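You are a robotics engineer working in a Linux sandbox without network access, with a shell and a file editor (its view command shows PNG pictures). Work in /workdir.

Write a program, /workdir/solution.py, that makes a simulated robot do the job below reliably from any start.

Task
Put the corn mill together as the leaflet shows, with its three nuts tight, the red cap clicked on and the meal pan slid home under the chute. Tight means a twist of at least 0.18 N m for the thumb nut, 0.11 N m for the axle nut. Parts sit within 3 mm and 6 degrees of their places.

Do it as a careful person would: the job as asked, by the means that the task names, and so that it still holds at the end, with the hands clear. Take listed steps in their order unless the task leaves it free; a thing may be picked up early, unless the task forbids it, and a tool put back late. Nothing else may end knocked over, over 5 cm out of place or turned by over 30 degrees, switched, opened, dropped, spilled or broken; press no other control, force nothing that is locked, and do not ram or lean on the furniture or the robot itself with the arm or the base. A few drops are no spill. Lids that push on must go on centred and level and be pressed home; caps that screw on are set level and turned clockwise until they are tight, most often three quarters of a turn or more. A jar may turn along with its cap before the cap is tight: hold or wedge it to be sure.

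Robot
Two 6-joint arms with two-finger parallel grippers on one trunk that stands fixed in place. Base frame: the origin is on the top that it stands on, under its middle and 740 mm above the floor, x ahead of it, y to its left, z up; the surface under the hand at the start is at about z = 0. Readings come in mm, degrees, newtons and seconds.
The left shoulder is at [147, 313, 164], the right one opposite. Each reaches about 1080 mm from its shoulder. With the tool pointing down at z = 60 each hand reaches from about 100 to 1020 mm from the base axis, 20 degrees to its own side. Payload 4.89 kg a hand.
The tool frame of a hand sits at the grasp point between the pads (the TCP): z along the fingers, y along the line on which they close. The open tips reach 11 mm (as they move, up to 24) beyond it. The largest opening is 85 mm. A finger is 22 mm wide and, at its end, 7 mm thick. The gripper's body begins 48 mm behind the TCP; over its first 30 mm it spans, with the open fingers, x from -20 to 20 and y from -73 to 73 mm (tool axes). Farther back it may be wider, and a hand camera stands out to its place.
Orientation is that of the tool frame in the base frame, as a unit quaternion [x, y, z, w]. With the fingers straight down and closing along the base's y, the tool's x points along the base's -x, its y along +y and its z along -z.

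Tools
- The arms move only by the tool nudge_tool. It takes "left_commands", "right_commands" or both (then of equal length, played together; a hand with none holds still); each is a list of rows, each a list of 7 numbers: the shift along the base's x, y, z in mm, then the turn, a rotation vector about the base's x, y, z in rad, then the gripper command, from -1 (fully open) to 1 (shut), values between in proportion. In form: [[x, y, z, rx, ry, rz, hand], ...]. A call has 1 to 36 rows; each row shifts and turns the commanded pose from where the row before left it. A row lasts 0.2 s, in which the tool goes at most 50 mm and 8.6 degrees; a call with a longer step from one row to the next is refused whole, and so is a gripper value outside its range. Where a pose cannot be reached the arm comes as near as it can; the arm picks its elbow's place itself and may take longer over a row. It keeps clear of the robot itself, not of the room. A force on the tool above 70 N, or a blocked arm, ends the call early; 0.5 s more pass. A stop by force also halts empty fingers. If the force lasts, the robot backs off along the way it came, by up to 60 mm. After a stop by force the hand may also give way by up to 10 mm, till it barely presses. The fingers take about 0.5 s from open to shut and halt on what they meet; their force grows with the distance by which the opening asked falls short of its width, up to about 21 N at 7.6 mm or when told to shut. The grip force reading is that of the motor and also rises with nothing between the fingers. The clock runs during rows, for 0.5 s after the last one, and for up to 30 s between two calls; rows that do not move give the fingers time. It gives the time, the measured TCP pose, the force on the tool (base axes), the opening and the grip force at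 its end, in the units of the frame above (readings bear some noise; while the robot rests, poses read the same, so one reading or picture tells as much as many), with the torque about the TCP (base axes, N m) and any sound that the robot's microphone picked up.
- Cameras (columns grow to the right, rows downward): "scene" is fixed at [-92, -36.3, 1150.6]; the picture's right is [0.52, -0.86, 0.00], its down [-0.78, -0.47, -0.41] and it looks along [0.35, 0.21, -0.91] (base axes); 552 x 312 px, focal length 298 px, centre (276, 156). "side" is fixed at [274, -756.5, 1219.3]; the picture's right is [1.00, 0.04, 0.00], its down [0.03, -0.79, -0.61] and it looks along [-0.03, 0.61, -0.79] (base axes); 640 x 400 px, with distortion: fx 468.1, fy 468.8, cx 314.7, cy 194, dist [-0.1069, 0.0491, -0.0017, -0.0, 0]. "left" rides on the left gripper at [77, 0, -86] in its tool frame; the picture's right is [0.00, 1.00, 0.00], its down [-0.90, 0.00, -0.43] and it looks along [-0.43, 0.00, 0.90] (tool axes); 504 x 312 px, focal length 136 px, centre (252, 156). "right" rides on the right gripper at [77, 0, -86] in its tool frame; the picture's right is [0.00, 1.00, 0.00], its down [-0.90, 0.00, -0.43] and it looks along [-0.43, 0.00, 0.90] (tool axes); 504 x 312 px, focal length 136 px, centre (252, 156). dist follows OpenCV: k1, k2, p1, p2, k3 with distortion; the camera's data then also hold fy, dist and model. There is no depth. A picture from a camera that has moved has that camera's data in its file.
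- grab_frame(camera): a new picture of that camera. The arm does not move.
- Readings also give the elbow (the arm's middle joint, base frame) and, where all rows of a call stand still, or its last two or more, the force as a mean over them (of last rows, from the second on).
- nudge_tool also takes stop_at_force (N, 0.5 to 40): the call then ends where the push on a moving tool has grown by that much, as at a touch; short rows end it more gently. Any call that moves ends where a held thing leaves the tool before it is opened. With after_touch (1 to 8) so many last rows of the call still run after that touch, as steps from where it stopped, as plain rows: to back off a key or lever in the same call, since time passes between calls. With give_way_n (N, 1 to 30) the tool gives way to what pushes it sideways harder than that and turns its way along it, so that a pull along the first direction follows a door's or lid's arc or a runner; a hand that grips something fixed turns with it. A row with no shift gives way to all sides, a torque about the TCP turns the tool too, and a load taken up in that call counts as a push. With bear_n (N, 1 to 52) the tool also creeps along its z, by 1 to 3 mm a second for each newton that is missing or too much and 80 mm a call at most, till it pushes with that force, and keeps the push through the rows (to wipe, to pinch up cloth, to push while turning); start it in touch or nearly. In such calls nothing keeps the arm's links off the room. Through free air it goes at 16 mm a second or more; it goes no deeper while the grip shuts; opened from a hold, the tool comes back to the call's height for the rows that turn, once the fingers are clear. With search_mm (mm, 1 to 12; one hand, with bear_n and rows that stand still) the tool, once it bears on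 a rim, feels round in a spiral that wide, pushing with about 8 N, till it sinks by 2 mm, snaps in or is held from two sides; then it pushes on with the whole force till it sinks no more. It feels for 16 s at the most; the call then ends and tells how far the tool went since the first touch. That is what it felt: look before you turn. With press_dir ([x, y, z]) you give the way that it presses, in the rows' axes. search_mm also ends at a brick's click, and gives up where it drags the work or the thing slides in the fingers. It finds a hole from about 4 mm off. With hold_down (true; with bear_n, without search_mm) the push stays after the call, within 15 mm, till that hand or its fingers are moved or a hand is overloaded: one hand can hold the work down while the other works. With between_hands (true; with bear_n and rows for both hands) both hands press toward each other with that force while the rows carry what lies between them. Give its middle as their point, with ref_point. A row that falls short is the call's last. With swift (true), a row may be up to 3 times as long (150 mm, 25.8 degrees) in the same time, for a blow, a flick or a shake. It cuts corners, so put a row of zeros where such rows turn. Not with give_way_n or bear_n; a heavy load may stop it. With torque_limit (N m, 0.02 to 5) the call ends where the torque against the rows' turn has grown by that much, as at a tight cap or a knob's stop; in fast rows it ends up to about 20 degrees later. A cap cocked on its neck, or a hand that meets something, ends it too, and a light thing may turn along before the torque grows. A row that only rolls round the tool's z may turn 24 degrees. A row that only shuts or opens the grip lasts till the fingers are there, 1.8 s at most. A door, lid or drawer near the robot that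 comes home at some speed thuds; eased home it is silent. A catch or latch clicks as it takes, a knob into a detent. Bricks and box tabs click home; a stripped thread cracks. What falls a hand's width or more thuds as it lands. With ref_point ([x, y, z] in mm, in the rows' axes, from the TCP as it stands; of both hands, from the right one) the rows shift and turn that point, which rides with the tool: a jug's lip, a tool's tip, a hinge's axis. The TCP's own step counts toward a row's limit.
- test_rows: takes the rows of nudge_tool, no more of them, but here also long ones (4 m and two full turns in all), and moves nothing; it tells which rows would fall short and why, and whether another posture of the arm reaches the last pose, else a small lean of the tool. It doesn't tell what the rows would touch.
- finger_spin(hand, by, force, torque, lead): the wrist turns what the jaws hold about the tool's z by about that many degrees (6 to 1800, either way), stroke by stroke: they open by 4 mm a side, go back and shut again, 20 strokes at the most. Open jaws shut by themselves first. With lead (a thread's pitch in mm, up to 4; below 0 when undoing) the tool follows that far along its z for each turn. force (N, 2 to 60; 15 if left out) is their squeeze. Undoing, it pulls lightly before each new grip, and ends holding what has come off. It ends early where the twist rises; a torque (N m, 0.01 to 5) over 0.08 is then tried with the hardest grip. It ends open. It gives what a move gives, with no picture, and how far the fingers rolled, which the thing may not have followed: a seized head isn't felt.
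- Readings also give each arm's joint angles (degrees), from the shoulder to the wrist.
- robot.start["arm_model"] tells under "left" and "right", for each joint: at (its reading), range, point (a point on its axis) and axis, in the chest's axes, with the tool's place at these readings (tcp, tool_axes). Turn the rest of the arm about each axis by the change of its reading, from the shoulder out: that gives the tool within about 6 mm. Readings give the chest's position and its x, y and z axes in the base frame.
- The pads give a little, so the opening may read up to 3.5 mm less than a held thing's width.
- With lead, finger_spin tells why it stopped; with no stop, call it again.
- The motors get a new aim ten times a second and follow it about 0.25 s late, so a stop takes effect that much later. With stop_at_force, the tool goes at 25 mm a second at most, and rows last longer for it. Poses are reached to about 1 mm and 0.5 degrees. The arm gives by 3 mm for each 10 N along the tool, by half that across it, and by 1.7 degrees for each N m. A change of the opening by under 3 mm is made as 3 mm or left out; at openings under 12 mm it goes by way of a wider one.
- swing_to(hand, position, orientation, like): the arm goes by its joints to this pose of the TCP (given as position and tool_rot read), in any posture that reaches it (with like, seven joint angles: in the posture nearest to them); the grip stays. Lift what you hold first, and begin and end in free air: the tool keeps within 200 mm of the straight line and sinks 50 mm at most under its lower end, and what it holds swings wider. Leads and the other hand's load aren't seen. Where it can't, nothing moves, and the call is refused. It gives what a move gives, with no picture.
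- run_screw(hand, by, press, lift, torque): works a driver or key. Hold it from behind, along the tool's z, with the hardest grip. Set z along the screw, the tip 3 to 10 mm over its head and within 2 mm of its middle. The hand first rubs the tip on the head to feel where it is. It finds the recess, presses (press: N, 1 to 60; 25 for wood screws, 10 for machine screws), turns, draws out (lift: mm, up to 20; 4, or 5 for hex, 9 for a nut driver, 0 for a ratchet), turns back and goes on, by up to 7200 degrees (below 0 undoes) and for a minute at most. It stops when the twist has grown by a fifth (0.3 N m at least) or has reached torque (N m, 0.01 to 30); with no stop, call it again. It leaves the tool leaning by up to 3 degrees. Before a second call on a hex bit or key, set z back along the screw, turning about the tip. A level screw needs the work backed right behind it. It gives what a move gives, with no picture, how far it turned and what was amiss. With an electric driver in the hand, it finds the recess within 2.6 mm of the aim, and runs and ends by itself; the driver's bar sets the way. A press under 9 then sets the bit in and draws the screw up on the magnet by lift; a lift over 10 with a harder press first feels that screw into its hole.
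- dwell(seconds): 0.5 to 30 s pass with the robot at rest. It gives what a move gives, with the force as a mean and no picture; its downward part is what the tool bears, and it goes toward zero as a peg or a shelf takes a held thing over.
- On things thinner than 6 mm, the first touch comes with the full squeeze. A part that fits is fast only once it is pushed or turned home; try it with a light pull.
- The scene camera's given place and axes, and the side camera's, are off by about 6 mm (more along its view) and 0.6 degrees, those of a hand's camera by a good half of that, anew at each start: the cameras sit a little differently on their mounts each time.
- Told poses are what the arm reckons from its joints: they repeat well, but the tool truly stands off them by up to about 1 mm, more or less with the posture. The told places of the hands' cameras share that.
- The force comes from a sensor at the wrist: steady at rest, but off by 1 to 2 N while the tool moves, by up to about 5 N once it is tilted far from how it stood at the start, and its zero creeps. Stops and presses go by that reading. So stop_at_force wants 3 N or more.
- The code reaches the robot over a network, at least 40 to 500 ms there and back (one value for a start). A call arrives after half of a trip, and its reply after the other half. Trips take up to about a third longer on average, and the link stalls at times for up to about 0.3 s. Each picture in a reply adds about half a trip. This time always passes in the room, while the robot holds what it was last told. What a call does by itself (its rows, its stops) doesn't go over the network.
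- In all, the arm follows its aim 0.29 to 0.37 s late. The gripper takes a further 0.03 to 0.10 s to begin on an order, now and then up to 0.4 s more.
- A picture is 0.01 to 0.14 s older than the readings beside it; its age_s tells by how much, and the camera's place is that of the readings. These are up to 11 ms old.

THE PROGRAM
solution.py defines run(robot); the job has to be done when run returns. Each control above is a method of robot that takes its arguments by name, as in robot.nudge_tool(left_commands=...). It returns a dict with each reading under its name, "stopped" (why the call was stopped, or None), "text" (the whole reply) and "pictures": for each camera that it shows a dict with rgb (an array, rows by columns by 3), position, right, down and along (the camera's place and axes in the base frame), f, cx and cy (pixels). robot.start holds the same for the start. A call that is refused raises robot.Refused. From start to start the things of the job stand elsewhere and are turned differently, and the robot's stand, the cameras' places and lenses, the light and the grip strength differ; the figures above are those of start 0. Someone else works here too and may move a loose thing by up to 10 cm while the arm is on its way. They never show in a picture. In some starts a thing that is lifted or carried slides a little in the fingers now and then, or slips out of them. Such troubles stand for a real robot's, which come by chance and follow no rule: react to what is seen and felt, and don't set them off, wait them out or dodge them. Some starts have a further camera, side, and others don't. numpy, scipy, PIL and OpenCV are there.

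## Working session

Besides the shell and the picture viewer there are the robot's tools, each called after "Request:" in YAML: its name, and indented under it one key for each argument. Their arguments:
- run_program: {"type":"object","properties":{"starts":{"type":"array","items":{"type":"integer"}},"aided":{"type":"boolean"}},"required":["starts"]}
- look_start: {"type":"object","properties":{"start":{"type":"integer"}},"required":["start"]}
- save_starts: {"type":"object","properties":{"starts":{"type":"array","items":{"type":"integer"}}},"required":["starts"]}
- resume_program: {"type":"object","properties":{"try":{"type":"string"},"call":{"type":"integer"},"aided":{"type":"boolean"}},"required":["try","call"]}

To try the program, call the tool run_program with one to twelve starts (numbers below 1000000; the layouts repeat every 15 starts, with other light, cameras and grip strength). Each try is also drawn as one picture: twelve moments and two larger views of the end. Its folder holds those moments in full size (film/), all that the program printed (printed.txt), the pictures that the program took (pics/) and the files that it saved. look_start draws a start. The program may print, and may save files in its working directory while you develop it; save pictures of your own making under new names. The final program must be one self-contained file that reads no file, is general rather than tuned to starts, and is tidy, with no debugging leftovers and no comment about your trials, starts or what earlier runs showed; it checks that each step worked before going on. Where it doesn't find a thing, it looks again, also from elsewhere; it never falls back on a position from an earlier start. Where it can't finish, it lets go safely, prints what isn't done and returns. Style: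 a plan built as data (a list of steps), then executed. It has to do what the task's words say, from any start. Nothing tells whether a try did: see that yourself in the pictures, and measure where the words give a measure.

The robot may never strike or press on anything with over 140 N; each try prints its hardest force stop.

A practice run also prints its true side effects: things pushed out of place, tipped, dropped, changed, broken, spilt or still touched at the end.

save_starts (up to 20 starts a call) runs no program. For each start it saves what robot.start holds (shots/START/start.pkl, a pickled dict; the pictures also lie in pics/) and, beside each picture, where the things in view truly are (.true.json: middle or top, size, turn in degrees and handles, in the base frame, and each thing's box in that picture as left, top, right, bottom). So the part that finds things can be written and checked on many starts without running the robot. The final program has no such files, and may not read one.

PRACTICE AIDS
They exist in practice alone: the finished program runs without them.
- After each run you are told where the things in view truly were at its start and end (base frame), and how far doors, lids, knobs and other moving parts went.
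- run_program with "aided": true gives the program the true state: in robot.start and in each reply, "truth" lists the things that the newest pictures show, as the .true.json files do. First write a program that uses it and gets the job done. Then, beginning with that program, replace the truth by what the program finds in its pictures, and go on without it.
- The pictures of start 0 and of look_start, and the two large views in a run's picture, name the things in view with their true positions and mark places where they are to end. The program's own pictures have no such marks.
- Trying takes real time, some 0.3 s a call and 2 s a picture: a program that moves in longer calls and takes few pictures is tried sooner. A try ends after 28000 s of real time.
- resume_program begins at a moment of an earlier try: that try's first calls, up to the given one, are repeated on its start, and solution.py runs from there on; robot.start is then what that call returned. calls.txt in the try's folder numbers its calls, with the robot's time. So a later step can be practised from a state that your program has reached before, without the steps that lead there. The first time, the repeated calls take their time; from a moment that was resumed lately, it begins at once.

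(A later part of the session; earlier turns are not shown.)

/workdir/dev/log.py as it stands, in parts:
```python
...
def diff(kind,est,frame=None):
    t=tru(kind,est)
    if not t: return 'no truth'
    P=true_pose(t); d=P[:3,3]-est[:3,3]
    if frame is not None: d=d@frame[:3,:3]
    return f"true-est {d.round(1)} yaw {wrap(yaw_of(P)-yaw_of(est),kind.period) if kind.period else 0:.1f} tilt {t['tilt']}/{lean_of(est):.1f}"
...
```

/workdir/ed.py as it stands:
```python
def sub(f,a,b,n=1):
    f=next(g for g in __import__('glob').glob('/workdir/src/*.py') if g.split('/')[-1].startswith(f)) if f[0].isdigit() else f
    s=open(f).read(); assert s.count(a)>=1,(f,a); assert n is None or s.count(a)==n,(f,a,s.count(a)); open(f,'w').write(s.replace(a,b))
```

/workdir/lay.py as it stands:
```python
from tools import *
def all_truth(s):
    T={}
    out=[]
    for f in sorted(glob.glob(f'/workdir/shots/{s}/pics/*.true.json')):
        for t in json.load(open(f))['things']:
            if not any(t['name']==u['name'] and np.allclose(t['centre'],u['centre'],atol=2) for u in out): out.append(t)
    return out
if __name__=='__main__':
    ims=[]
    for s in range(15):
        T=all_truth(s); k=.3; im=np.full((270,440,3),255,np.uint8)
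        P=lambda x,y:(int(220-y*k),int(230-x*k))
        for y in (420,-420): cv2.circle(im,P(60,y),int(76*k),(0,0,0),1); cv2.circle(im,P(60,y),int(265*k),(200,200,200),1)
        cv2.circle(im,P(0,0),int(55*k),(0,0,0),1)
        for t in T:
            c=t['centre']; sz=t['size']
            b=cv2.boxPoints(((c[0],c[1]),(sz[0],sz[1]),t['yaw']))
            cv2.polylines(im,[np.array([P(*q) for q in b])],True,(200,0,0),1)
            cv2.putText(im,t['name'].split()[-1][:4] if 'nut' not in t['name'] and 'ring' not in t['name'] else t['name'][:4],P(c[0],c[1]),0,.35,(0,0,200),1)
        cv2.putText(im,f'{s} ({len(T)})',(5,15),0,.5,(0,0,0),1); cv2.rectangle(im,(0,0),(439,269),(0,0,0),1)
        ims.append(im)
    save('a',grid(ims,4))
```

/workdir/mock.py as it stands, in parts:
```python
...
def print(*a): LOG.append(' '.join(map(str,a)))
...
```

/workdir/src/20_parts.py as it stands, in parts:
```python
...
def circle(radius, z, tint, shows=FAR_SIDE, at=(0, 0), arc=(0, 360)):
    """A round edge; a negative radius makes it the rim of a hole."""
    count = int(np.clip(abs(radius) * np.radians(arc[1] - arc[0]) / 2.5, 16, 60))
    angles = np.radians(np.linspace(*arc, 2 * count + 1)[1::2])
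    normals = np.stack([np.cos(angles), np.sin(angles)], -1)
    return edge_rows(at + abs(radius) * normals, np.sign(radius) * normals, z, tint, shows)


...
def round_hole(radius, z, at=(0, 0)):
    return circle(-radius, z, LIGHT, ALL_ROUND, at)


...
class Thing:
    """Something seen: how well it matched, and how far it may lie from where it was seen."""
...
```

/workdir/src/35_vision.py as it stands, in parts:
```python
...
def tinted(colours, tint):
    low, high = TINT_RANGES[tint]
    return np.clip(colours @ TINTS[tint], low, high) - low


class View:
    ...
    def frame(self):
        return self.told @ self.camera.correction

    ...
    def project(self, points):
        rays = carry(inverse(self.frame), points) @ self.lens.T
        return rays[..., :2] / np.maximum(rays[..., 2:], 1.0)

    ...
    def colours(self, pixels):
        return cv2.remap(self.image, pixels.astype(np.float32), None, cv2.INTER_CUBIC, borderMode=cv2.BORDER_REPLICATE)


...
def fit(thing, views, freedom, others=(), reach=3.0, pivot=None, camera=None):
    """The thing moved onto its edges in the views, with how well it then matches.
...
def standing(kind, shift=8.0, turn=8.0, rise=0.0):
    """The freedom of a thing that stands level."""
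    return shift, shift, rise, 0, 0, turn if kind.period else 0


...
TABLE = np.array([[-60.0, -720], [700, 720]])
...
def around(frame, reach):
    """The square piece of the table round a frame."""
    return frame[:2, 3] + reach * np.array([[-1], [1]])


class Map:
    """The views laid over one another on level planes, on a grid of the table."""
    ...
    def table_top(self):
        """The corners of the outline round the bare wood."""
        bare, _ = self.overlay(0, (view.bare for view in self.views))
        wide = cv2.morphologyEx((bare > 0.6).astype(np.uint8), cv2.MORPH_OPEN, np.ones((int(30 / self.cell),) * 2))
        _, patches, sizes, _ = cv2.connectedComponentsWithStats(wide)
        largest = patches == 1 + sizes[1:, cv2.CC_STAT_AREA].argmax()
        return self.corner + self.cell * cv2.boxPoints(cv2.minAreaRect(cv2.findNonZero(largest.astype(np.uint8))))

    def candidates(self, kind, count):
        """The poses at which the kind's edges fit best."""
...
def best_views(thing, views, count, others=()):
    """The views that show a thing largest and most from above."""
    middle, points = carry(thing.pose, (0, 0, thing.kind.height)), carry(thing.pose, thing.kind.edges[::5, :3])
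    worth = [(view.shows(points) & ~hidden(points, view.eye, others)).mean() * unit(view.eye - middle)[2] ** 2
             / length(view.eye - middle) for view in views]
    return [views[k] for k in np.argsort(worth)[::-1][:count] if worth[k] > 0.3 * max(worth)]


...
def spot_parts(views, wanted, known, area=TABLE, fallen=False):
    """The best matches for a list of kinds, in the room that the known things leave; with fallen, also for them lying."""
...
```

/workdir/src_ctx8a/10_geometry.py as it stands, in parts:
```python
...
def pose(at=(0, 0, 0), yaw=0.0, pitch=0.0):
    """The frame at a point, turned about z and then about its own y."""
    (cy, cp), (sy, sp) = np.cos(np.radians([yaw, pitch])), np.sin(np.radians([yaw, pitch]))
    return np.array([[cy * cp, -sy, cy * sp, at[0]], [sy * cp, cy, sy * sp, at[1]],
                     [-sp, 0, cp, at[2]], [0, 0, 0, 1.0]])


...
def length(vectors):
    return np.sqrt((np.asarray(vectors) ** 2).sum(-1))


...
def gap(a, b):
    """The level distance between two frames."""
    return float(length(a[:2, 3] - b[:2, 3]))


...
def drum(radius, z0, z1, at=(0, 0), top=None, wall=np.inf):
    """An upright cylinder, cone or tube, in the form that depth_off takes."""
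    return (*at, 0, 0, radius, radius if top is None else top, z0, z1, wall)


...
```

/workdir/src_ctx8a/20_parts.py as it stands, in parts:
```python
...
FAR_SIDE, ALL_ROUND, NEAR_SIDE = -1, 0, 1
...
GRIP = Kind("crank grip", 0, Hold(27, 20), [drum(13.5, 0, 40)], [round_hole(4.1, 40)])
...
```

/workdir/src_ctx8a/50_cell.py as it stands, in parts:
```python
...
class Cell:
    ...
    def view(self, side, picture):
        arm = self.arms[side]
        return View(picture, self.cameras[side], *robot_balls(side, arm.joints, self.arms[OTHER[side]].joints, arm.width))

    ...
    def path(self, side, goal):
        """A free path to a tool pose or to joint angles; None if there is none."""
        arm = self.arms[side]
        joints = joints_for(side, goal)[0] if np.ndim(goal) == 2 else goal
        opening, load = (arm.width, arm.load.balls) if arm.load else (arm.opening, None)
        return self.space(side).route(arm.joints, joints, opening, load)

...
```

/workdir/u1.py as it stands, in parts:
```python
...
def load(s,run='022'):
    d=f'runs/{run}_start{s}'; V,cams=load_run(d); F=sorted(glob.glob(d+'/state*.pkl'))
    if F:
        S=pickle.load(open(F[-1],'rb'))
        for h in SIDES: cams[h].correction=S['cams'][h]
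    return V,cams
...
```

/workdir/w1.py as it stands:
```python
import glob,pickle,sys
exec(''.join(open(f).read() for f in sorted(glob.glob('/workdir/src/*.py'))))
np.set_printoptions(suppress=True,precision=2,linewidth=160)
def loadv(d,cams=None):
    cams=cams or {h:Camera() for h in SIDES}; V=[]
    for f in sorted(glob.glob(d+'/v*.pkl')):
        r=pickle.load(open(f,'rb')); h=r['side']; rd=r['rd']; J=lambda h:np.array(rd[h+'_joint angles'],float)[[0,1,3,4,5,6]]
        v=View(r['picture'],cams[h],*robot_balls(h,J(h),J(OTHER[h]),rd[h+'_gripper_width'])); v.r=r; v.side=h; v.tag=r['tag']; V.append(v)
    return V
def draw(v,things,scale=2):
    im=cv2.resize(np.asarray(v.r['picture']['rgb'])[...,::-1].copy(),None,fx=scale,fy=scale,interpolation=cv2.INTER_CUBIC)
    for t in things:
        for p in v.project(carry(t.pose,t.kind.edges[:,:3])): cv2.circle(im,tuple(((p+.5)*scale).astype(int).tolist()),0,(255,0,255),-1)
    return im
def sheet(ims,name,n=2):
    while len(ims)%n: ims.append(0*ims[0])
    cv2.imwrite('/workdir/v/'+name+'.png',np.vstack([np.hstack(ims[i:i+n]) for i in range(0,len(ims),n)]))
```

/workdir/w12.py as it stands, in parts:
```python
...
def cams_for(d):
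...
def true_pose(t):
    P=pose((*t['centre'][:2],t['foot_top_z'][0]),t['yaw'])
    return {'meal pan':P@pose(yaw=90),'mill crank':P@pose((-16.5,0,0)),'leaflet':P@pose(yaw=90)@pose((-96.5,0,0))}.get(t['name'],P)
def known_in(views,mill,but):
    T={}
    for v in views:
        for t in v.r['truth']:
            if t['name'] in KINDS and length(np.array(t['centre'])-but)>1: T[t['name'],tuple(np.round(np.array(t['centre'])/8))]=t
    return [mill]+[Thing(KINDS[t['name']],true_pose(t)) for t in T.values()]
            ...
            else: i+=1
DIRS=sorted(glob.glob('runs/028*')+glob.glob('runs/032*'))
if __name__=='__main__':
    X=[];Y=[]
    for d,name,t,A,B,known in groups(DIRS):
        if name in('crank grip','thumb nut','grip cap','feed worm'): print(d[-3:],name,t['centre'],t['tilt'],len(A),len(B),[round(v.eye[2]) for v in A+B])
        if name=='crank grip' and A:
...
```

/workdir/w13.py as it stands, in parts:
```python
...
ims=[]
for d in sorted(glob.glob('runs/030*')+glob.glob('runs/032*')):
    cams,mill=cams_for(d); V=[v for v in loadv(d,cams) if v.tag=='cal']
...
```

```bash
cd /workdir && cat > /tmp/e.py <<'EOF'
from ed import sub
sub('35','''        """The corners of the outline round the bare wood."""''','''        """The lower and the upper corner of the largest stretch of bare wood, a little inside its edges."""''')
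sub('35','''        _, patches, sizes, _ = cv2.connectedComponentsWithStats(wide)
        largest = patches == 1 + sizes[1:, cv2.CC_STAT_AREA].argmax()
        return self.corner + self.cell * cv2.boxPoints(cv2.minAreaRect(cv2.findNonZero(largest.astype(np.uint8))))
''','''        x, y, width, height, _ = max(cv2.connectedComponentsWithStats(wide)[2][1:], key=lambda patch: patch[cv2.CC_STAT_AREA])
        return self.corner + self.cell * np.array([[x, y], [x + width, y + height]]) + [[10], [-10]]
''')
sub('35','''TABLE = np.array([[-60.0, -720], [700, 720]])''','''IN_REACH = np.array([[-200.0, -900], [800, 900]])''')
sub('35','''def around(frame, reach):
    """The square piece of the table round a frame."""
    return frame[:2, 3] + reach * np.array([[-1], [1]])
''','''def around(frames, reach, table=IN_REACH):
    """The oblong piece of the table round some frames."""
    places = np.array([frame[:2, 3] for frame in frames])
    return np.clip([places.min(0) - reach, places.max(0) + reach], *table)
''')
sub('35','blockers=(), area=TABLE','blockers=(), area=IN_REACH')
sub('35','def spot_parts(views, wanted, known, area=TABLE, fallen=False)','def spot_parts(views, wanted, known, area, fallen=False)')
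sub('50','area=around(self.mill.pose, 240)','area=around([self.mill.pose], 240)')
EOF
python /tmp/e.py; cat > w14.py <<'EOF'
exec(open('w12.py').read().split("if __name__")[0])
import pickle
def survey_views(d):
    cams,mill=cams_for(d); V=[v for v in loadv(d,cams) if v.tag=='cal']
    return V,mill
if __name__=='__main__':
  ims=[]
  for d in sorted(glob.glob('runs/030*')+glob.glob('runs/032*')):
    V,mill=survey_views(d); table=Map(V,4.,[mill]).table_top()
    T=[t for v in V for t in v.r['truth'] if t['name']=='crank grip']
    if not T: print(d,'no truth'); continue
    P=true_pose(T[0]); known=known_in(V,mill,np.array(T[0]['centre']))
    out=[]
    for nm,edges in (('LIGHT',[round_hole(4.1,40)]),('WOOD',[circle(-4.1,40,WOOD,ALL_ROUND)])):
        K=replace(GRIP,edges=edges); M=Map(V,2.,known,table); R=[]
        for g in M.candidates(K,7):
            s=fit(g,best_views(g,V,4,known),standing(K),known,reach=2); R.append((gap(s.pose,P),g.match,s.match))
        R=np.array(R); good=R[:,0]<5
        out.append(f"{nm} true {R[good][:1].round(2)} rank {np.flatnonzero(good)[:1]} phantom {R[~good,1].max():.2f} {R[~good,2].max():.2f}")
    print(d[-3:],table.ravel().round(),*out,flush=True)
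    t=Thing(GRIP,P)
    for v in best_views(t,V,2,known):
        c=v.project(P[:3,3]+[0,0,25]).astype(int); ims.append(cv2.resize(cv2.getRectSubPix(np.asarray(v.r['picture']['rgb'])[...,::-1].copy(),(44,44),tuple(map(float,c))),None,fx=4,fy=4,interpolation=cv2.INTER_CUBIC))
  sheet(ims,'w14',8)
EOF
time python w14.py
```

```text
105 [-118. -494.  706.  754.] LIGHT true [[1.09 1.   0.55]] rank [0] phantom 1.00 0.47 WOOD true [[0.87 0.6  0.47]] rank [0] phantom 0.34 0.25
108 [ -70. -742.  762.  506.] LIGHT true [[0.13 1.   0.63]] rank [1] phantom 1.00 0.27 WOOD true [[0.33 0.57 0.56]] rank [0] phantom 0.38 0.25
109 [ -66. -542.  758.  706.] LIGHT true [[0.83 1.   0.76]] rank [0] phantom 0.92 0.57 WOOD true [[0.94 0.61 0.63]] rank [0] phantom 0.28 0.33
110 [ -66. -642.  758.  606.] LIGHT true [[1.05 1.   0.49]] rank [0] phantom 0.85 0.60 WOOD true [[0.52 0.51 0.48]] rank [0] phantom 0.30 0.18
111 [ -70. -638.  758.  602.] LIGHT true [[1.04 1.   0.75]] rank [0] phantom 0.80 0.22 WOOD true [[1.18 0.54 0.57]] rank [0] phantom 0.31 0.20
113 [ -70. -542.  758.  706.] LIGHT true [[0.12 1.   0.79]] rank [0] phantom 0.92 0.63 WOOD true [[0.39 0.59 0.66]] rank [0] phantom 0.34 0.22
114 [ -66. -690.  758.  554.] LIGHT true [[0.87 1.   0.9 ]] rank [0] phantom 0.87 0.44 WOOD true [[1.16 0.55 0.65]] rank [0] phantom 0.27 0.17
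116 [ -66. -642.  762.  606.] LIGHT true [[0.41 1.   0.57]] rank [0] phantom 0.71 0.36 WOOD true [[0.19 0.54 0.55]] rank [0] phantom 0.25 0.22
117 [ -66. -738.  758.  506.] LIGHT true [[1.16 1.   0.95]] rank [1] phantom 1.00 0.31 WOOD true [[1.18 0.59 0.93]] rank [0] phantom 0.37 0.21
118 [ -66. -642.  758.  602.] LIGHT true [[0.47 1.   0.92]] rank [0] phantom 0.92 0.61 WOOD true [[0.61 0.53 0.85]] rank [0] phantom 0.31 0.22
119 [ -70. -694.  754.  554.] LIGHT true [[1.62 1.   0.86]] rank [1] phantom 1.00 0.35 WOOD true [[1.55 0.63 0.82]] rank [0] phantom 0.32 0.26
129 [ -66. -694.  754.  550.] LIGHT true [[1.16 1.   0.75]] rank [0] phantom 0.85 0.71 WOOD true [[2.67 0.56 0.51]] rank [0] phantom 0.30 0.18
135 [-118. -490.  710.  758.] LIGHT true [[1.55 1.   0.65]] rank [0] phantom 0.97 0.56 WOOD true [[2.68 0.58 0.44]] rank [0] phantom 0.39 0.27
139 [ -66. -542.  758.  706.] LIGHT true [[0.48 1.   0.87]] rank [0] phantom 0.88 0.49 WOOD true [[0.28 0.6  0.74]] rank [0] phantom 0.28 0.55
t73 [ -66. -642.  758.  602.] LIGHT true [[0.19 1.   0.69]] rank [0] phantom 0.97 0.55 WOOD true [[1.21 0.48 0.51]] rank [0] phantom 0.33 0.56
t74 [ -66. -690.  758.  554.] LIGHT true [[0.6  1.   0.68]] rank [0] phantom 0.87 0.53 WOOD true [[0.92 0.57 0.45]] rank [0] phantom 0.32 0.23
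t78 [ -66. -742.  762.  506.] LIGHT true [[1.42 1.   0.6 ]] rank [0] phantom 0.94 0.28 WOOD true [[0.46 0.55 0.59]] rank [0] phantom 0.29 0.12
t80 [ -70. -638.  758.  606.] LIGHT true [[0.26 1.   0.72]] rank [0] phantom 0.76 0.75 WOOD true [[0.27 0.53 0.57]] rank [0] phantom 0.28 0.51
real	1m14.901s
user	1m3.991s
sys	0m13.800s
```

View /workdir/v/w14.png

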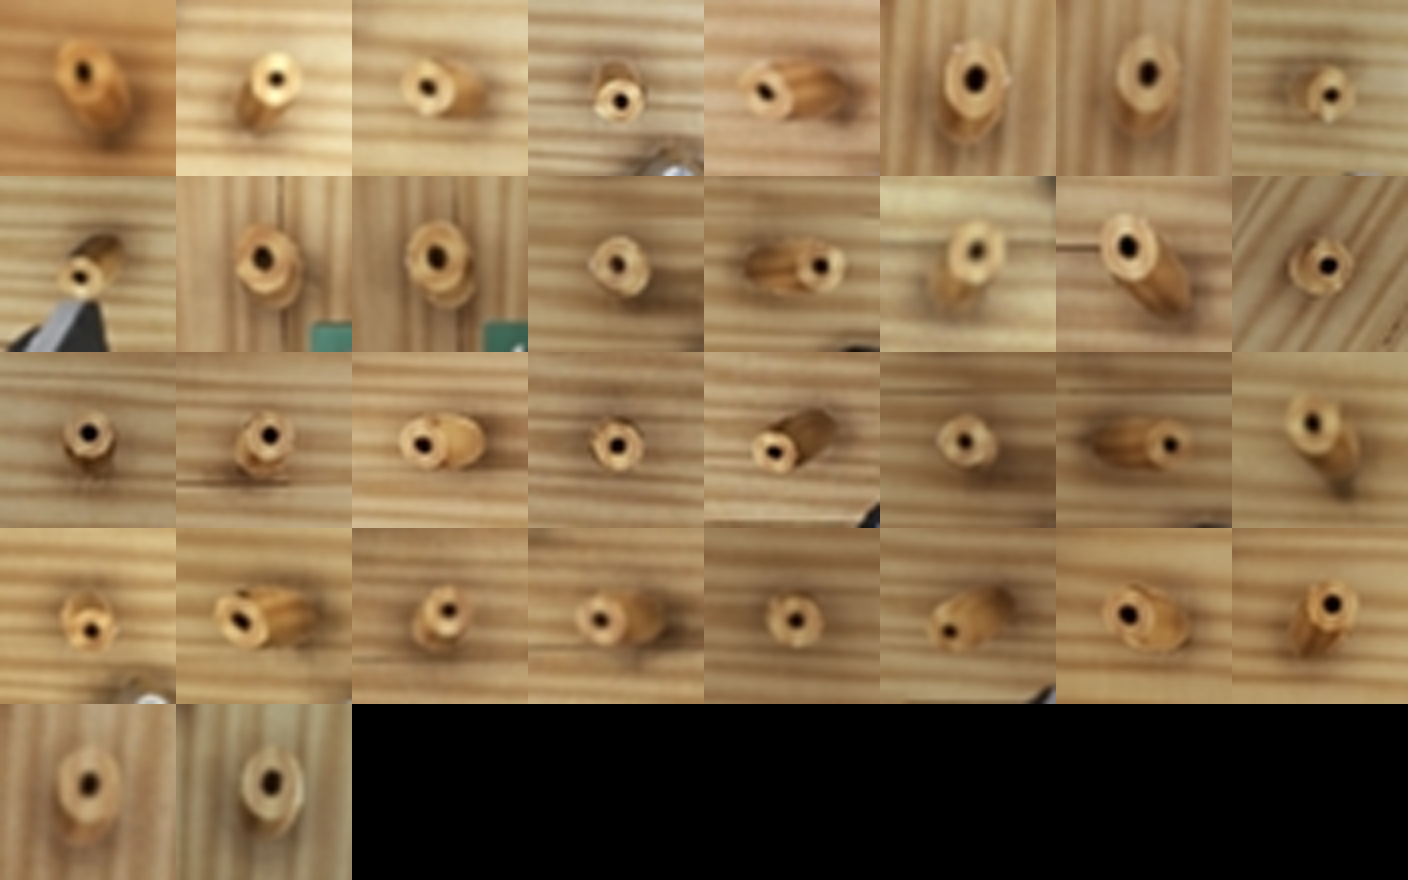

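```bash
cd /workdir && cat > /tmp/e.py <<'EOF'
from ed import sub
sub('20','''# WOOD tells lit wood from shadow and is blind to the grain.
TINTS = np.array([[-2.2, 3.05, -0.85], [1.85, -2.6, 0.75], [0, 1.8, -1.8], [0, -2.4, 2.4],
                  [-0.65, -0.65, -0.65], [0.65, 0.65, 0.65], [2.2, 0, -0.93]], np.float32)
TINT_RANGES = [(0, 1), (0, 1), (0, 1), (0, 1), (-1.95, 0.05), (0, 2), (0.8, 1.6)]
GREEN, RED, YELLOW, PALE, DARK, LIGHT, WOOD = range(7)
''','''# WOOD tells lit wood from shadow and is blind to the grain; NOT_BLACK is the same for all but the darkest shades.
TINTS = np.array([[-2.2, 3.05, -0.85], [1.85, -2.6, 0.75], [0, 1.8, -1.8], [0, -2.4, 2.4],
                  [-0.65, -0.65, -0.65], [0.65, 0.65, 0.65], [2.2, 0, -0.93], [1.0, 1.0, 0]], np.float32)
TINT_RANGES = [(0, 1), (0, 1), (0, 1), (0, 1), (-1.95, 0.05), (0, 2), (0.8, 1.6), (0.4, 1.5)]
GREEN, RED, YELLOW, PALE, DARK, LIGHT, WOOD, NOT_BLACK = range(8)
''')
sub('35','''        profile = np.einsum("nsc,nc->ns", view.colours(pixels[:, None] + offsets[:, None] * across[:, None]),
                            TINTS[self.edges[:, 5].astype(int)])
''','''        colours, tints = view.colours(pixels[:, None] + offsets[:, None] * across[:, None]), self.edges[:, 5].astype(int)
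        profile = np.where(tints[:, None] == NOT_BLACK, tinted(colours, NOT_BLACK), np.einsum("nsc,nc->ns", colours, TINTS[tints]))
''')
EOF
python /tmp/e.py; python - <<'EOF'
s=open('/workdir/w14.py').read()
s=s.replace("(('LIGHT',[round_hole(4.1,40)]),('WOOD',[circle(-4.1,40,WOOD,ALL_ROUND)]))","(('NB3.6',[circle(-3.6,40,NOT_BLACK,ALL_ROUND)]),('NB3.2',[circle(-3.2,40,NOT_BLACK,ALL_ROUND)]))")
s=s.replace("table.ravel().round(),","").replace('''{R[~good,2].max():.2f}")''','''{R[~good,2].max():.2f}"+(str([k.kind.name for k in known if gap(k.pose,W.pose)<60])+str(W.pose[:2,3].round()) if W.match>.3 else ''))''')
s=s.replace("R.append((gap(s.pose,P),g.match,s.match))","R.append((gap(s.pose,P),g.match,s.match)); W=s if gap(s.pose,P)>=5 and (W is None or s.match>W.match) else W").replace("R=[]","R=[]; W=None")
open('/workdir/w14.py','w').write(s)
EOF
time python w14.py
```

```text
105 NB3.6 true [[0.46 1.   0.56]] rank [1] phantom 1.00 0.32[][282. 678.] NB3.2 true [[1.06 0.99 0.82]] rank [1] phantom 1.00 0.31[][281. 678.]
108 NB3.6 true [[0.21 1.   0.64]] rank [0] phantom 0.88 0.19 NB3.2 true [[0.39 1.   0.72]] rank [0] phantom 0.87 0.21
109 NB3.6 true [[1.38 1.   0.75]] rank [0] phantom 0.84 0.71[][ 511. -542.] NB3.2 true [[1.39 1.   0.82]] rank [0] phantom 0.80 0.65[][ 511. -541.]
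110 NB3.6 true [[1.04 0.9  0.49]] rank [0] phantom 0.80 0.58[][ 581. -625.] NB3.2 true [[0.56 0.89 0.53]] rank [0] phantom 0.78 0.60[][ 580. -624.]
111 NB3.6 true [[1.02 0.98 0.73]] rank [0] phantom 0.69 0.21 NB3.2 true [[1.1  0.97 0.81]] rank [0] phantom 0.68 0.21
113 NB3.6 true [[0.2  1.   0.81]] rank [0] phantom 0.69 0.56[][622. 541.] NB3.2 true [[0.26 1.   0.81]] rank [0] phantom 0.68 0.58[][ 552. -538.]
114 NB3.6 true [[0.78 1.   0.82]] rank [0] phantom 0.73 0.33[][ 618. -302.] NB3.2 true [[0.8  0.99 0.92]] rank [0] phantom 0.74 0.31[][ 618. -303.]
116 NB3.6 true [[0.49 0.86 0.57]] rank [0] phantom 0.59 0.17 NB3.2 true [[0.32 0.85 0.67]] rank [0] phantom 0.54 0.13
117 NB3.6 true [[1.16 1.   0.94]] rank [0] phantom 0.95 0.25 NB3.2 true [[1.09 1.   0.85]] rank [0] phantom 0.88 0.25
118 NB3.6 true [[0.47 1.   0.94]] rank [0] phantom 0.87 0.65[][ 577. -625.] NB3.2 true [[0.27 1.   0.88]] rank [0] phantom 0.86 0.66[][ 578. -624.]
119 NB3.6 true [[1.56 1.   0.83]] rank [0] phantom 0.86 0.25 NB3.2 true [[1.6  1.   0.84]] rank [0] phantom 0.86 0.25
129 NB3.6 true [[1.66 1.   0.69]] rank [0] phantom 0.69 0.59[][ 622. -298.] NB3.2 true [[1.1  1.   0.84]] rank [0] phantom 0.71 0.55[][ 621. -298.]
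135 NB3.6 true [[2.14 0.98 0.6 ]] rank [0] phantom 0.78 0.37[][495. 361.] NB3.2 true [[1.67 0.98 0.91]] rank [0] phantom 0.76 0.34[][495. 361.]
139 NB3.6 true [[0.32 1.   0.82]] rank [0] phantom 0.67 0.54[][ 619. -539.] NB3.2 true [[0.56 1.   0.8 ]] rank [0] phantom 0.66 0.55[][ 619. -539.]
t73 NB3.6 true [[0.23 0.95 0.67]] rank [0] phantom 0.76 0.56[][ 615. -534.] NB3.2 true [[0.21 0.95 0.77]] rank [0] phantom 0.73 0.54[][646. 249.]
t74 NB3.6 true [[0.79 0.96 0.56]] rank [0] phantom 0.72 0.51['meal pan'][ 294. -476.] NB3.2 true [[0.65 0.96 0.66]] rank [0] phantom 0.71 0.52['meal pan'][ 294. -477.]
t78 NB3.6 true [[1.2  1.   0.62]] rank [0] phantom 0.72 0.16 NB3.2 true [[1.23 0.95 0.61]] rank [0] phantom 0.71 0.18
t80 NB3.6 true [[0.11 0.95 0.69]] rank [0] phantom 0.71 0.64[][ 580. -625.] NB3.2 true [[0.27 0.93 0.71]] rank [0] phantom 0.66 0.63[][ 580. -625.]
real	1m21.939s
user	1m9.625s
sys	0m15.128s
```

```bash
cd /workdir && cat > w15.py <<'EOF'
exec(open('w14.py').read().split("if __name__=='__main__':\n  ims")[0])
ims=[]
for d,at in (('109',(511,-541)),('110',(580,-624)),('113',(622,541)),('129',(622,-298)),('139',(619,-539)),('t73',(646,249)),('t74',(294,-476)),('105',(282,678))):
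    d=sorted(glob.glob('runs/03[02]*'+d))[0]; V,mill=survey_views(d); t=Thing(GRIP,pose((*at,0)))
    print(d,{(x['name'],tuple(x['centre'])) for v in V for x in v.r['truth'] if length(np.array(x['centre'][:2])-at)<120})
    for v in (best_views(t,V,2)*2)[:2]:
        c=v.project(t.pose[:3,3]+[0,0,40]); ims.append(cv2.resize(cv2.getRectSubPix(np.asarray(v.r['picture']['rgb'])[...,::-1].copy(),(80,80),tuple(map(float,c))),None,fx=4,fy=4,interpolation=cv2.INTER_CUBIC))
sheet(ims,'w15',4)
EOF
python w15.py
```

```text
runs/030_start109 set()
runs/030_start110 set()
runs/030_start113 set()
runs/030_start129 set()
runs/032_start139 set()
runs/032_start73 {('cone burr', (554.0, 317.0, 12.0))}
runs/032_start74 {('meal pan', (302.0, -534.0, 16.0))}
runs/030_start105 set()
```

View /workdir/v/w15.png

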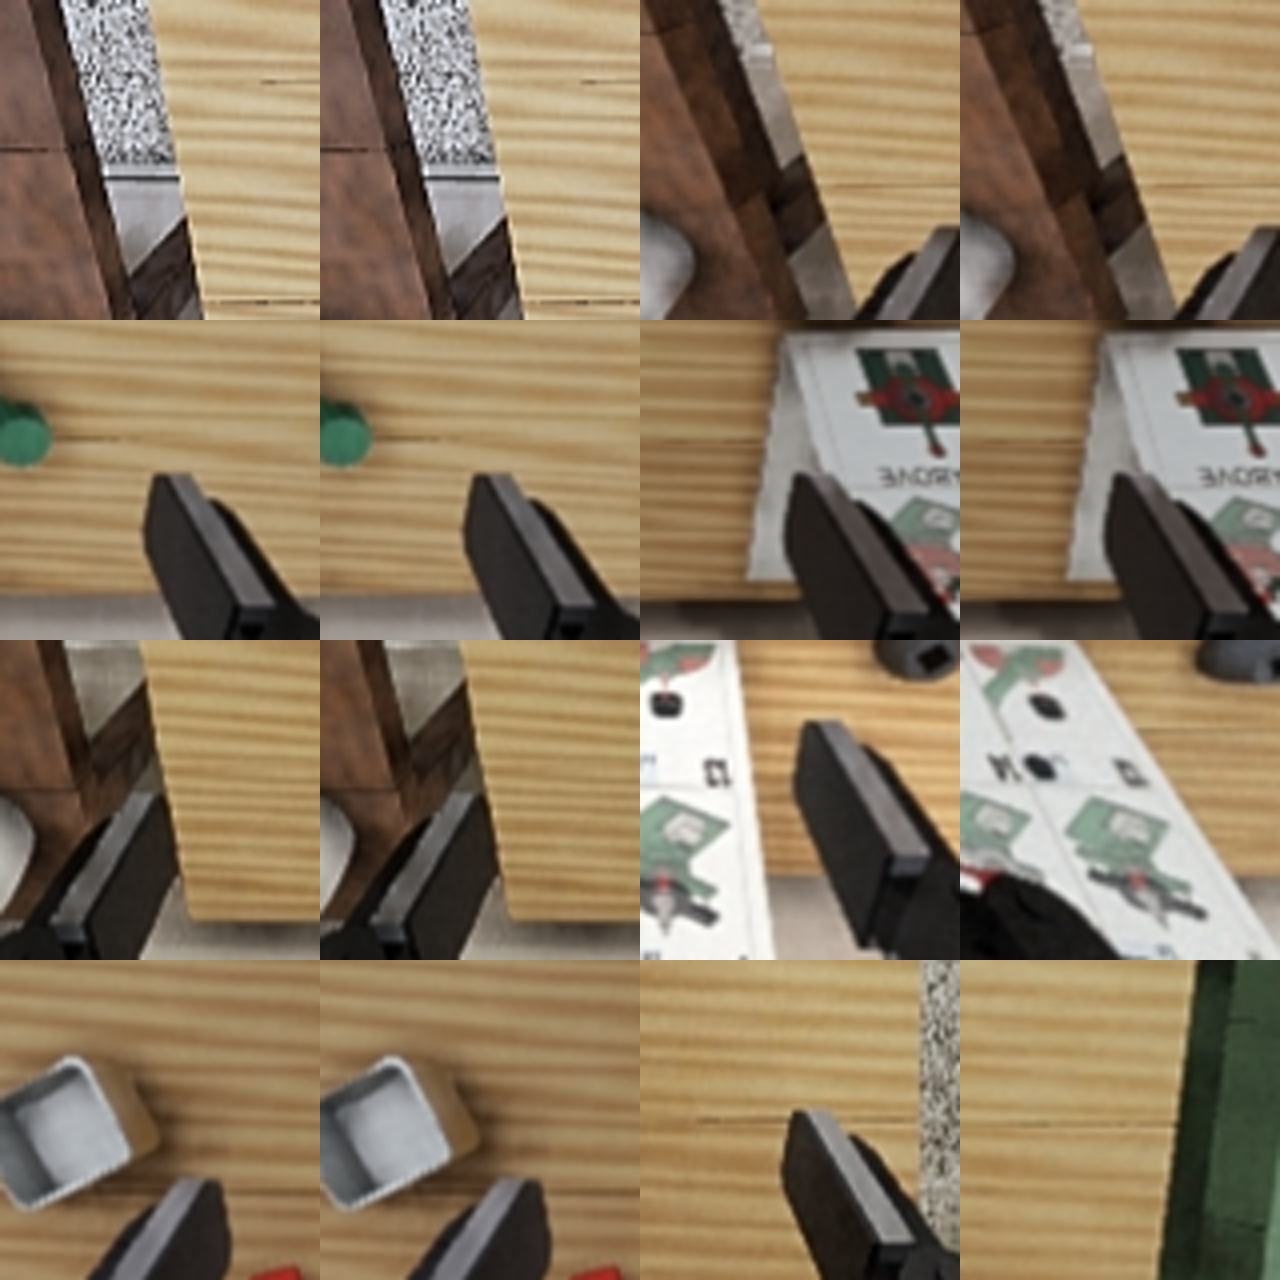

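```bash
cd /workdir && grep -n "def robot_balls" -A22 src/30_arm.py; grep -n "def hand_balls" -B3 -A28 src/30_arm.py; cat > w16.py <<'EOF'
exec(open('w14.py').read().split("if __name__=='__main__':\n  ims")[0])
ims=[]
for d in ('113','129','139','t73'):
    d=sorted(glob.glob('runs/03[02]*'+d))[0]; V,mill=survey_views(d); V0=[v for v in loadv(d) if v.tag=='cal']
    for v in (V[8],V0[8]):
        im=np.asarray(v.r['picture']['rgb'])[...,::-1].copy(); im[v.free==0]=im[v.free==0]//2+[0,0,100]; ims.append(cv2.resize(im[120:],None,fx=1.4,fy=1.4))
sheet(ims,'w16',2)
EOF
python w16.py
```

```text
234:def robot_balls(side, joints, other_joints, opening):
235-    """What of the robot may stand in one hand camera's picture, as balls: its body and arms, then that hand's fingers."""
236-    balls = [[(0, 0, 20, 52), (20, 0, 75, 42), (-40, 0, 75, 42), (-90, 0, 75, 42)]]
237-    balls.append(balls_along([(POLE[0][None], POLE[1][None], 25)])[0])
238-    balls.append(balls_along([(a[None], b[None], radius) for a, b, radius in whole_arm(OTHER[side], other_joints)])[0])
239-    bones, fingers = skeleton(side, joints), hand_balls(opening)
240-    inner, outer = limbs(bones)
241-    return np.vstack([*balls, balls_along(inner + outer[:2])[0]]), balls_at(bones["tool"], fingers[fingers[:, 2] > -90])[0]
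20-    return np.sqrt(57.5 ** 2 - (opening / 2 - 5.5) ** 2) - 33
21-
22-
23:def hand_balls(opening):
24-    """The gripper as balls (x, y, z, radius) in the tool frame; the pads come first."""
25-    tip, half = tip_reach(opening), opening / 2
26-    signs = list(itertools.product((1, -1), repeat=2))
27-    balls = [(5 * i, j * (half + 6.3), tip - z, 6.3) for i, j in signs for z in (6.3, 15, 24, 33)]
28-    links = (((half + 21, tip - 48), (55 + 0.06 * opening, -62 - 0.22 * opening), 10, 9.5),
29-             ((half + 8, tip - 44), (14, -78), 11, 8))
30-    for start, end, x, radius in links:
31-        balls += [(i * x, j * y, z, radius) for i, j in signs for y, z in np.linspace(start, end, 4)]
32-    balls += [(0, y, z, 19) for y, z in ((-10, -65), (10, -65), (-22, -82), (22, -82), (-45, -82), (45, -82))]
33-    balls += [(24 * np.cos(a), 24 * np.sin(a), -105, 15) for a in np.arange(8) * np.pi / 4]
34-    balls += [(-40, j * 8, -96 + i * 8, 14) for i, j in signs]
35-    balls += [(82 + i * 9, j * 9, -95 - i * 4, 15) for i, j in signs]
36-    return np.array(balls + [(52, 0, -110, 10), (0, 0, -135, 39)], float)
37-
38-
39-PAD_BALLS = 16
40-
41-
42-def skeleton(side, joints):
43-    """The points and axes of an arm for rows of joint angles, and its tool poses."""
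44-    j1, j2, j3, j4, j5, j6 = np.radians(np.atleast_2d(joints)).T[..., None]
45-    sign, zero = SIDES[side], np.zeros_like(j1)
46-    ahead = np.hstack([np.cos(j1), -sign * np.sin(j1), zero])
47-    inward = np.hstack([-np.sin(j1), -sign * np.cos(j1), zero])
48-
49-    def leaning(angle):
50-        return np.sin(angle) * ahead + np.cos(angle) * UP
51-
```

View /workdir/v/w16.png

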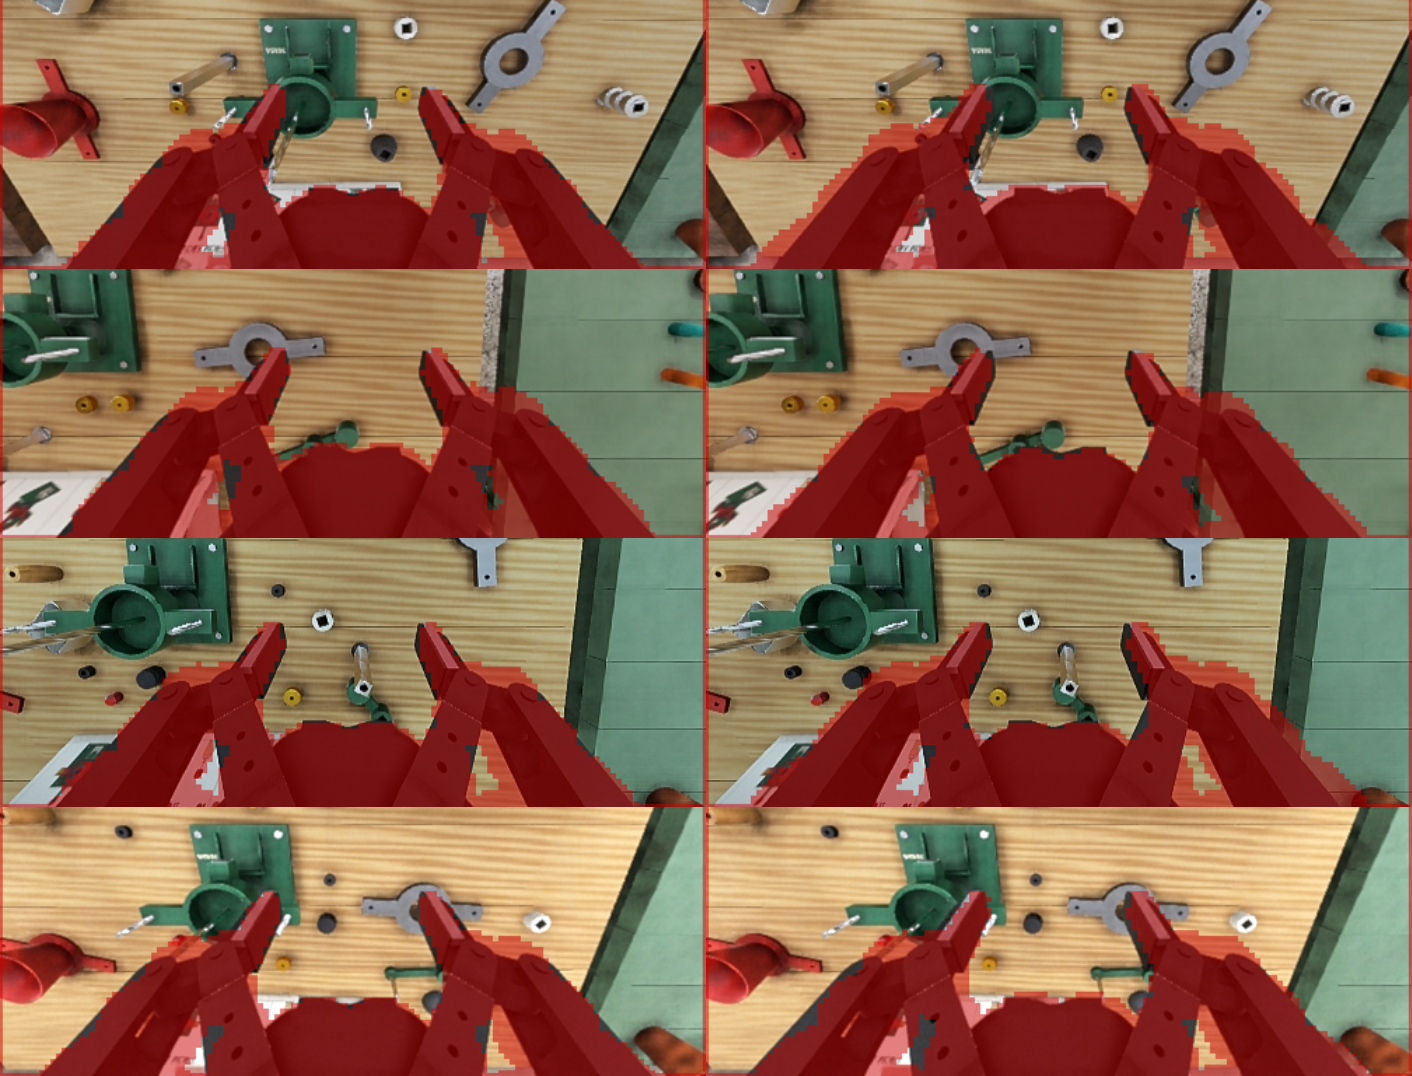

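```bash
cd /workdir && cat > /tmp/e.py <<'EOF'
from ed import sub
sub('35','clear = np.isinf(view.free).astype(np.uint8)','clear = cv2.erode(np.isinf(view.free).astype(np.uint8), np.ones((13, 13)))')
sub('20','[drum(13.5, 0, 40)], [round_hole(4.1, 40)])','[drum(13.5, 0, 40)], [circle(-3.5, 40, NOT_BLACK, ALL_ROUND)])')
EOF
python /tmp/e.py; sed -i "s/circle(-3.6,40,NOT_BLACK,ALL_ROUND)/round_hole(4.1,40)/; s/NB3.6/LIGHT/; s/circle(-3.2,40/circle(-3.4,40/; s/NB3.2/NB3.4/" w14.py; time python w14.py
```

```text
105 LIGHT true [[1.09 1.   0.55]] rank [0] phantom 1.00 0.35['mill crank'][389. 468.] NB3.4 true [[0.66 1.   0.67]] rank [0] phantom 0.78 0.36['mill crank'][388. 467.]
108 LIGHT true [[0.13 1.   0.63]] rank [0] phantom 0.97 0.22 NB3.4 true [[0.37 1.   0.7 ]] rank [0] phantom 0.76 0.19
109 LIGHT true [[0.83 1.   0.76]] rank [0] phantom 0.92 0.57[][ 548. -536.] NB3.4 true [[1.48 1.   0.79]] rank [0] phantom 0.82 0.72[][ 510. -542.]
110 LIGHT true [[1.05 1.   0.49]] rank [0] phantom 0.70 0.60[][ 581. -624.] NB3.4 true [[0.89 0.89 0.51]] rank [0] phantom 0.71 0.59[][ 580. -624.]
111 LIGHT true [[1.04 1.   0.75]] rank [0] phantom 0.66 0.53[][569. 588.] NB3.4 true [[1.13 0.96 0.78]] rank [0] phantom 0.59 0.53[][ 581. -624.]
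113 LIGHT true [[0.12 1.   0.79]] rank [0] phantom 0.87 0.53[][ 613. -523.] NB3.4 true [[0.23 1.   0.83]] rank [0] phantom 0.72 0.52[][ 553. -538.]
114 LIGHT true [[0.87 1.   0.9 ]] rank [0] phantom 0.91 0.27 NB3.4 true [[0.8  0.99 0.89]] rank [0] phantom 0.80 0.16
116 LIGHT true [[0.41 1.   0.57]] rank [0] phantom 0.71 0.62[][ 584. -625.] NB3.4 true [[0.48 0.86 0.61]] rank [0] phantom 0.50 0.29
117 LIGHT true [[1.16 1.   0.95]] rank [0] phantom 0.96 0.39[][ 582. -710.] NB3.4 true [[1.08 1.   0.92]] rank [0] phantom 0.88 0.24
118 LIGHT true [[0.47 1.   0.92]] rank [0] phantom 0.93 0.61[][ 577. -625.] NB3.4 true [[0.37 1.   0.92]] rank [0] phantom 0.74 0.66[][ 578. -625.]
119 LIGHT true [[1.62 1.   0.86]] rank [0] phantom 0.93 0.56[][551. -37.] NB3.4 true [[1.54 1.   0.84]] rank [0] phantom 0.77 0.50[][554. 544.]
129 LIGHT true [[1.16 1.   0.75]] rank [0] phantom 0.85 0.54[][557. 545.] NB3.4 true [[1.29 1.   0.78]] rank [0] phantom 0.80 0.23
135 LIGHT true [[1.55 1.   0.65]] rank [1] phantom 1.00 0.56[][493. 370.] NB3.4 true [[1.9  1.   0.76]] rank [0] phantom 0.79 0.35[][495. 361.]
139 LIGHT true [[0.48 1.   0.87]] rank [0] phantom 0.83 0.49[][555. 121.] NB3.4 true [[0.44 1.   0.82]] rank [0] phantom 0.68 0.45[][601. 315.]
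t73 LIGHT true [[0.19 1.   0.69]] rank [0] phantom 1.00 0.62[][ 580. -625.] NB3.4 true [[0.23 0.97 0.73]] rank [0] phantom 0.67 0.61[][ 580. -626.]
t74 LIGHT true [[0.6  1.   0.68]] rank [0] phantom 1.00 0.51[][556. 546.] NB3.4 true [[0.67 0.96 0.62]] rank [0] phantom 0.79 0.14
t78 LIGHT true [[1.42 1.   0.6 ]] rank [0] phantom 0.96 0.41[][ 291. -732.] NB3.4 true [[0.83 0.98 0.59]] rank [0] phantom 0.84 0.21
t80 LIGHT true [[0.26 1.   0.72]] rank [0] phantom 0.76 0.75[][ 580. -625.] NB3.4 true [[0.05 0.92 0.71]] rank [0] phantom 0.66 0.64[][ 580. -625.]
real	1m14.278s
user	1m3.596s
sys	0m13.673s
```

```bash
cd /workdir && cat > /tmp/m.py <<'EOF'
import sys; sys.path.insert(0,'/workdir')
from lay import all_truth
import pickle,numpy as np
M=pickle.load(open('/workdir/mills.pkl','rb'))
for L in range(15):
    T=[t for t in all_truth(L) if t['name'] not in('leaflet',) and 'mill' != t['name']]
    c=np.array([t['centre'][:2] for t in T]); m=M[L][0][:2,3]
    print(L,m.round(),(c-m).min(0).round(),(c-m).max(0).round(),len(T))
EOF
python /tmp/m.py
```

```text
0 [260. 125.] [-218. -400.] [234. 455.] 15
1 [ 309. -118.] [-215. -279.] [284. 455.] 16
2 [316. -18.] [-254. -349.] [268. 455.] 16
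3 [ 310. -122.] [-183. -399.] [228. 461.] 16
4 [310.  80.] [-214. -418.] [192. 467.] 16
5 [313. -16.] [-231. -405.] [218. 425.] 16
6 [309. -18.] [-280. -480.] [226. 348.] 16
7 [ 318. -117.] [-217. -397.] [169. 352.] 16
8 [319.  82.] [-294. -441.] [237. 515.] 16
9 [317. -78.] [-178. -482.] [180. 416.] 16
10 [307. -22.] [-248. -425.] [209. 397.] 16
11 [310. -15.] [-272. -454.] [197. 500.] 16
12 [ 311. -118.] [-230. -468.] [157. 425.] 16
13 [308. -20.] [-252. -377.] [246. 493.] 16
14 [308. -72.] [-202. -462.] [183. 373.] 16
```

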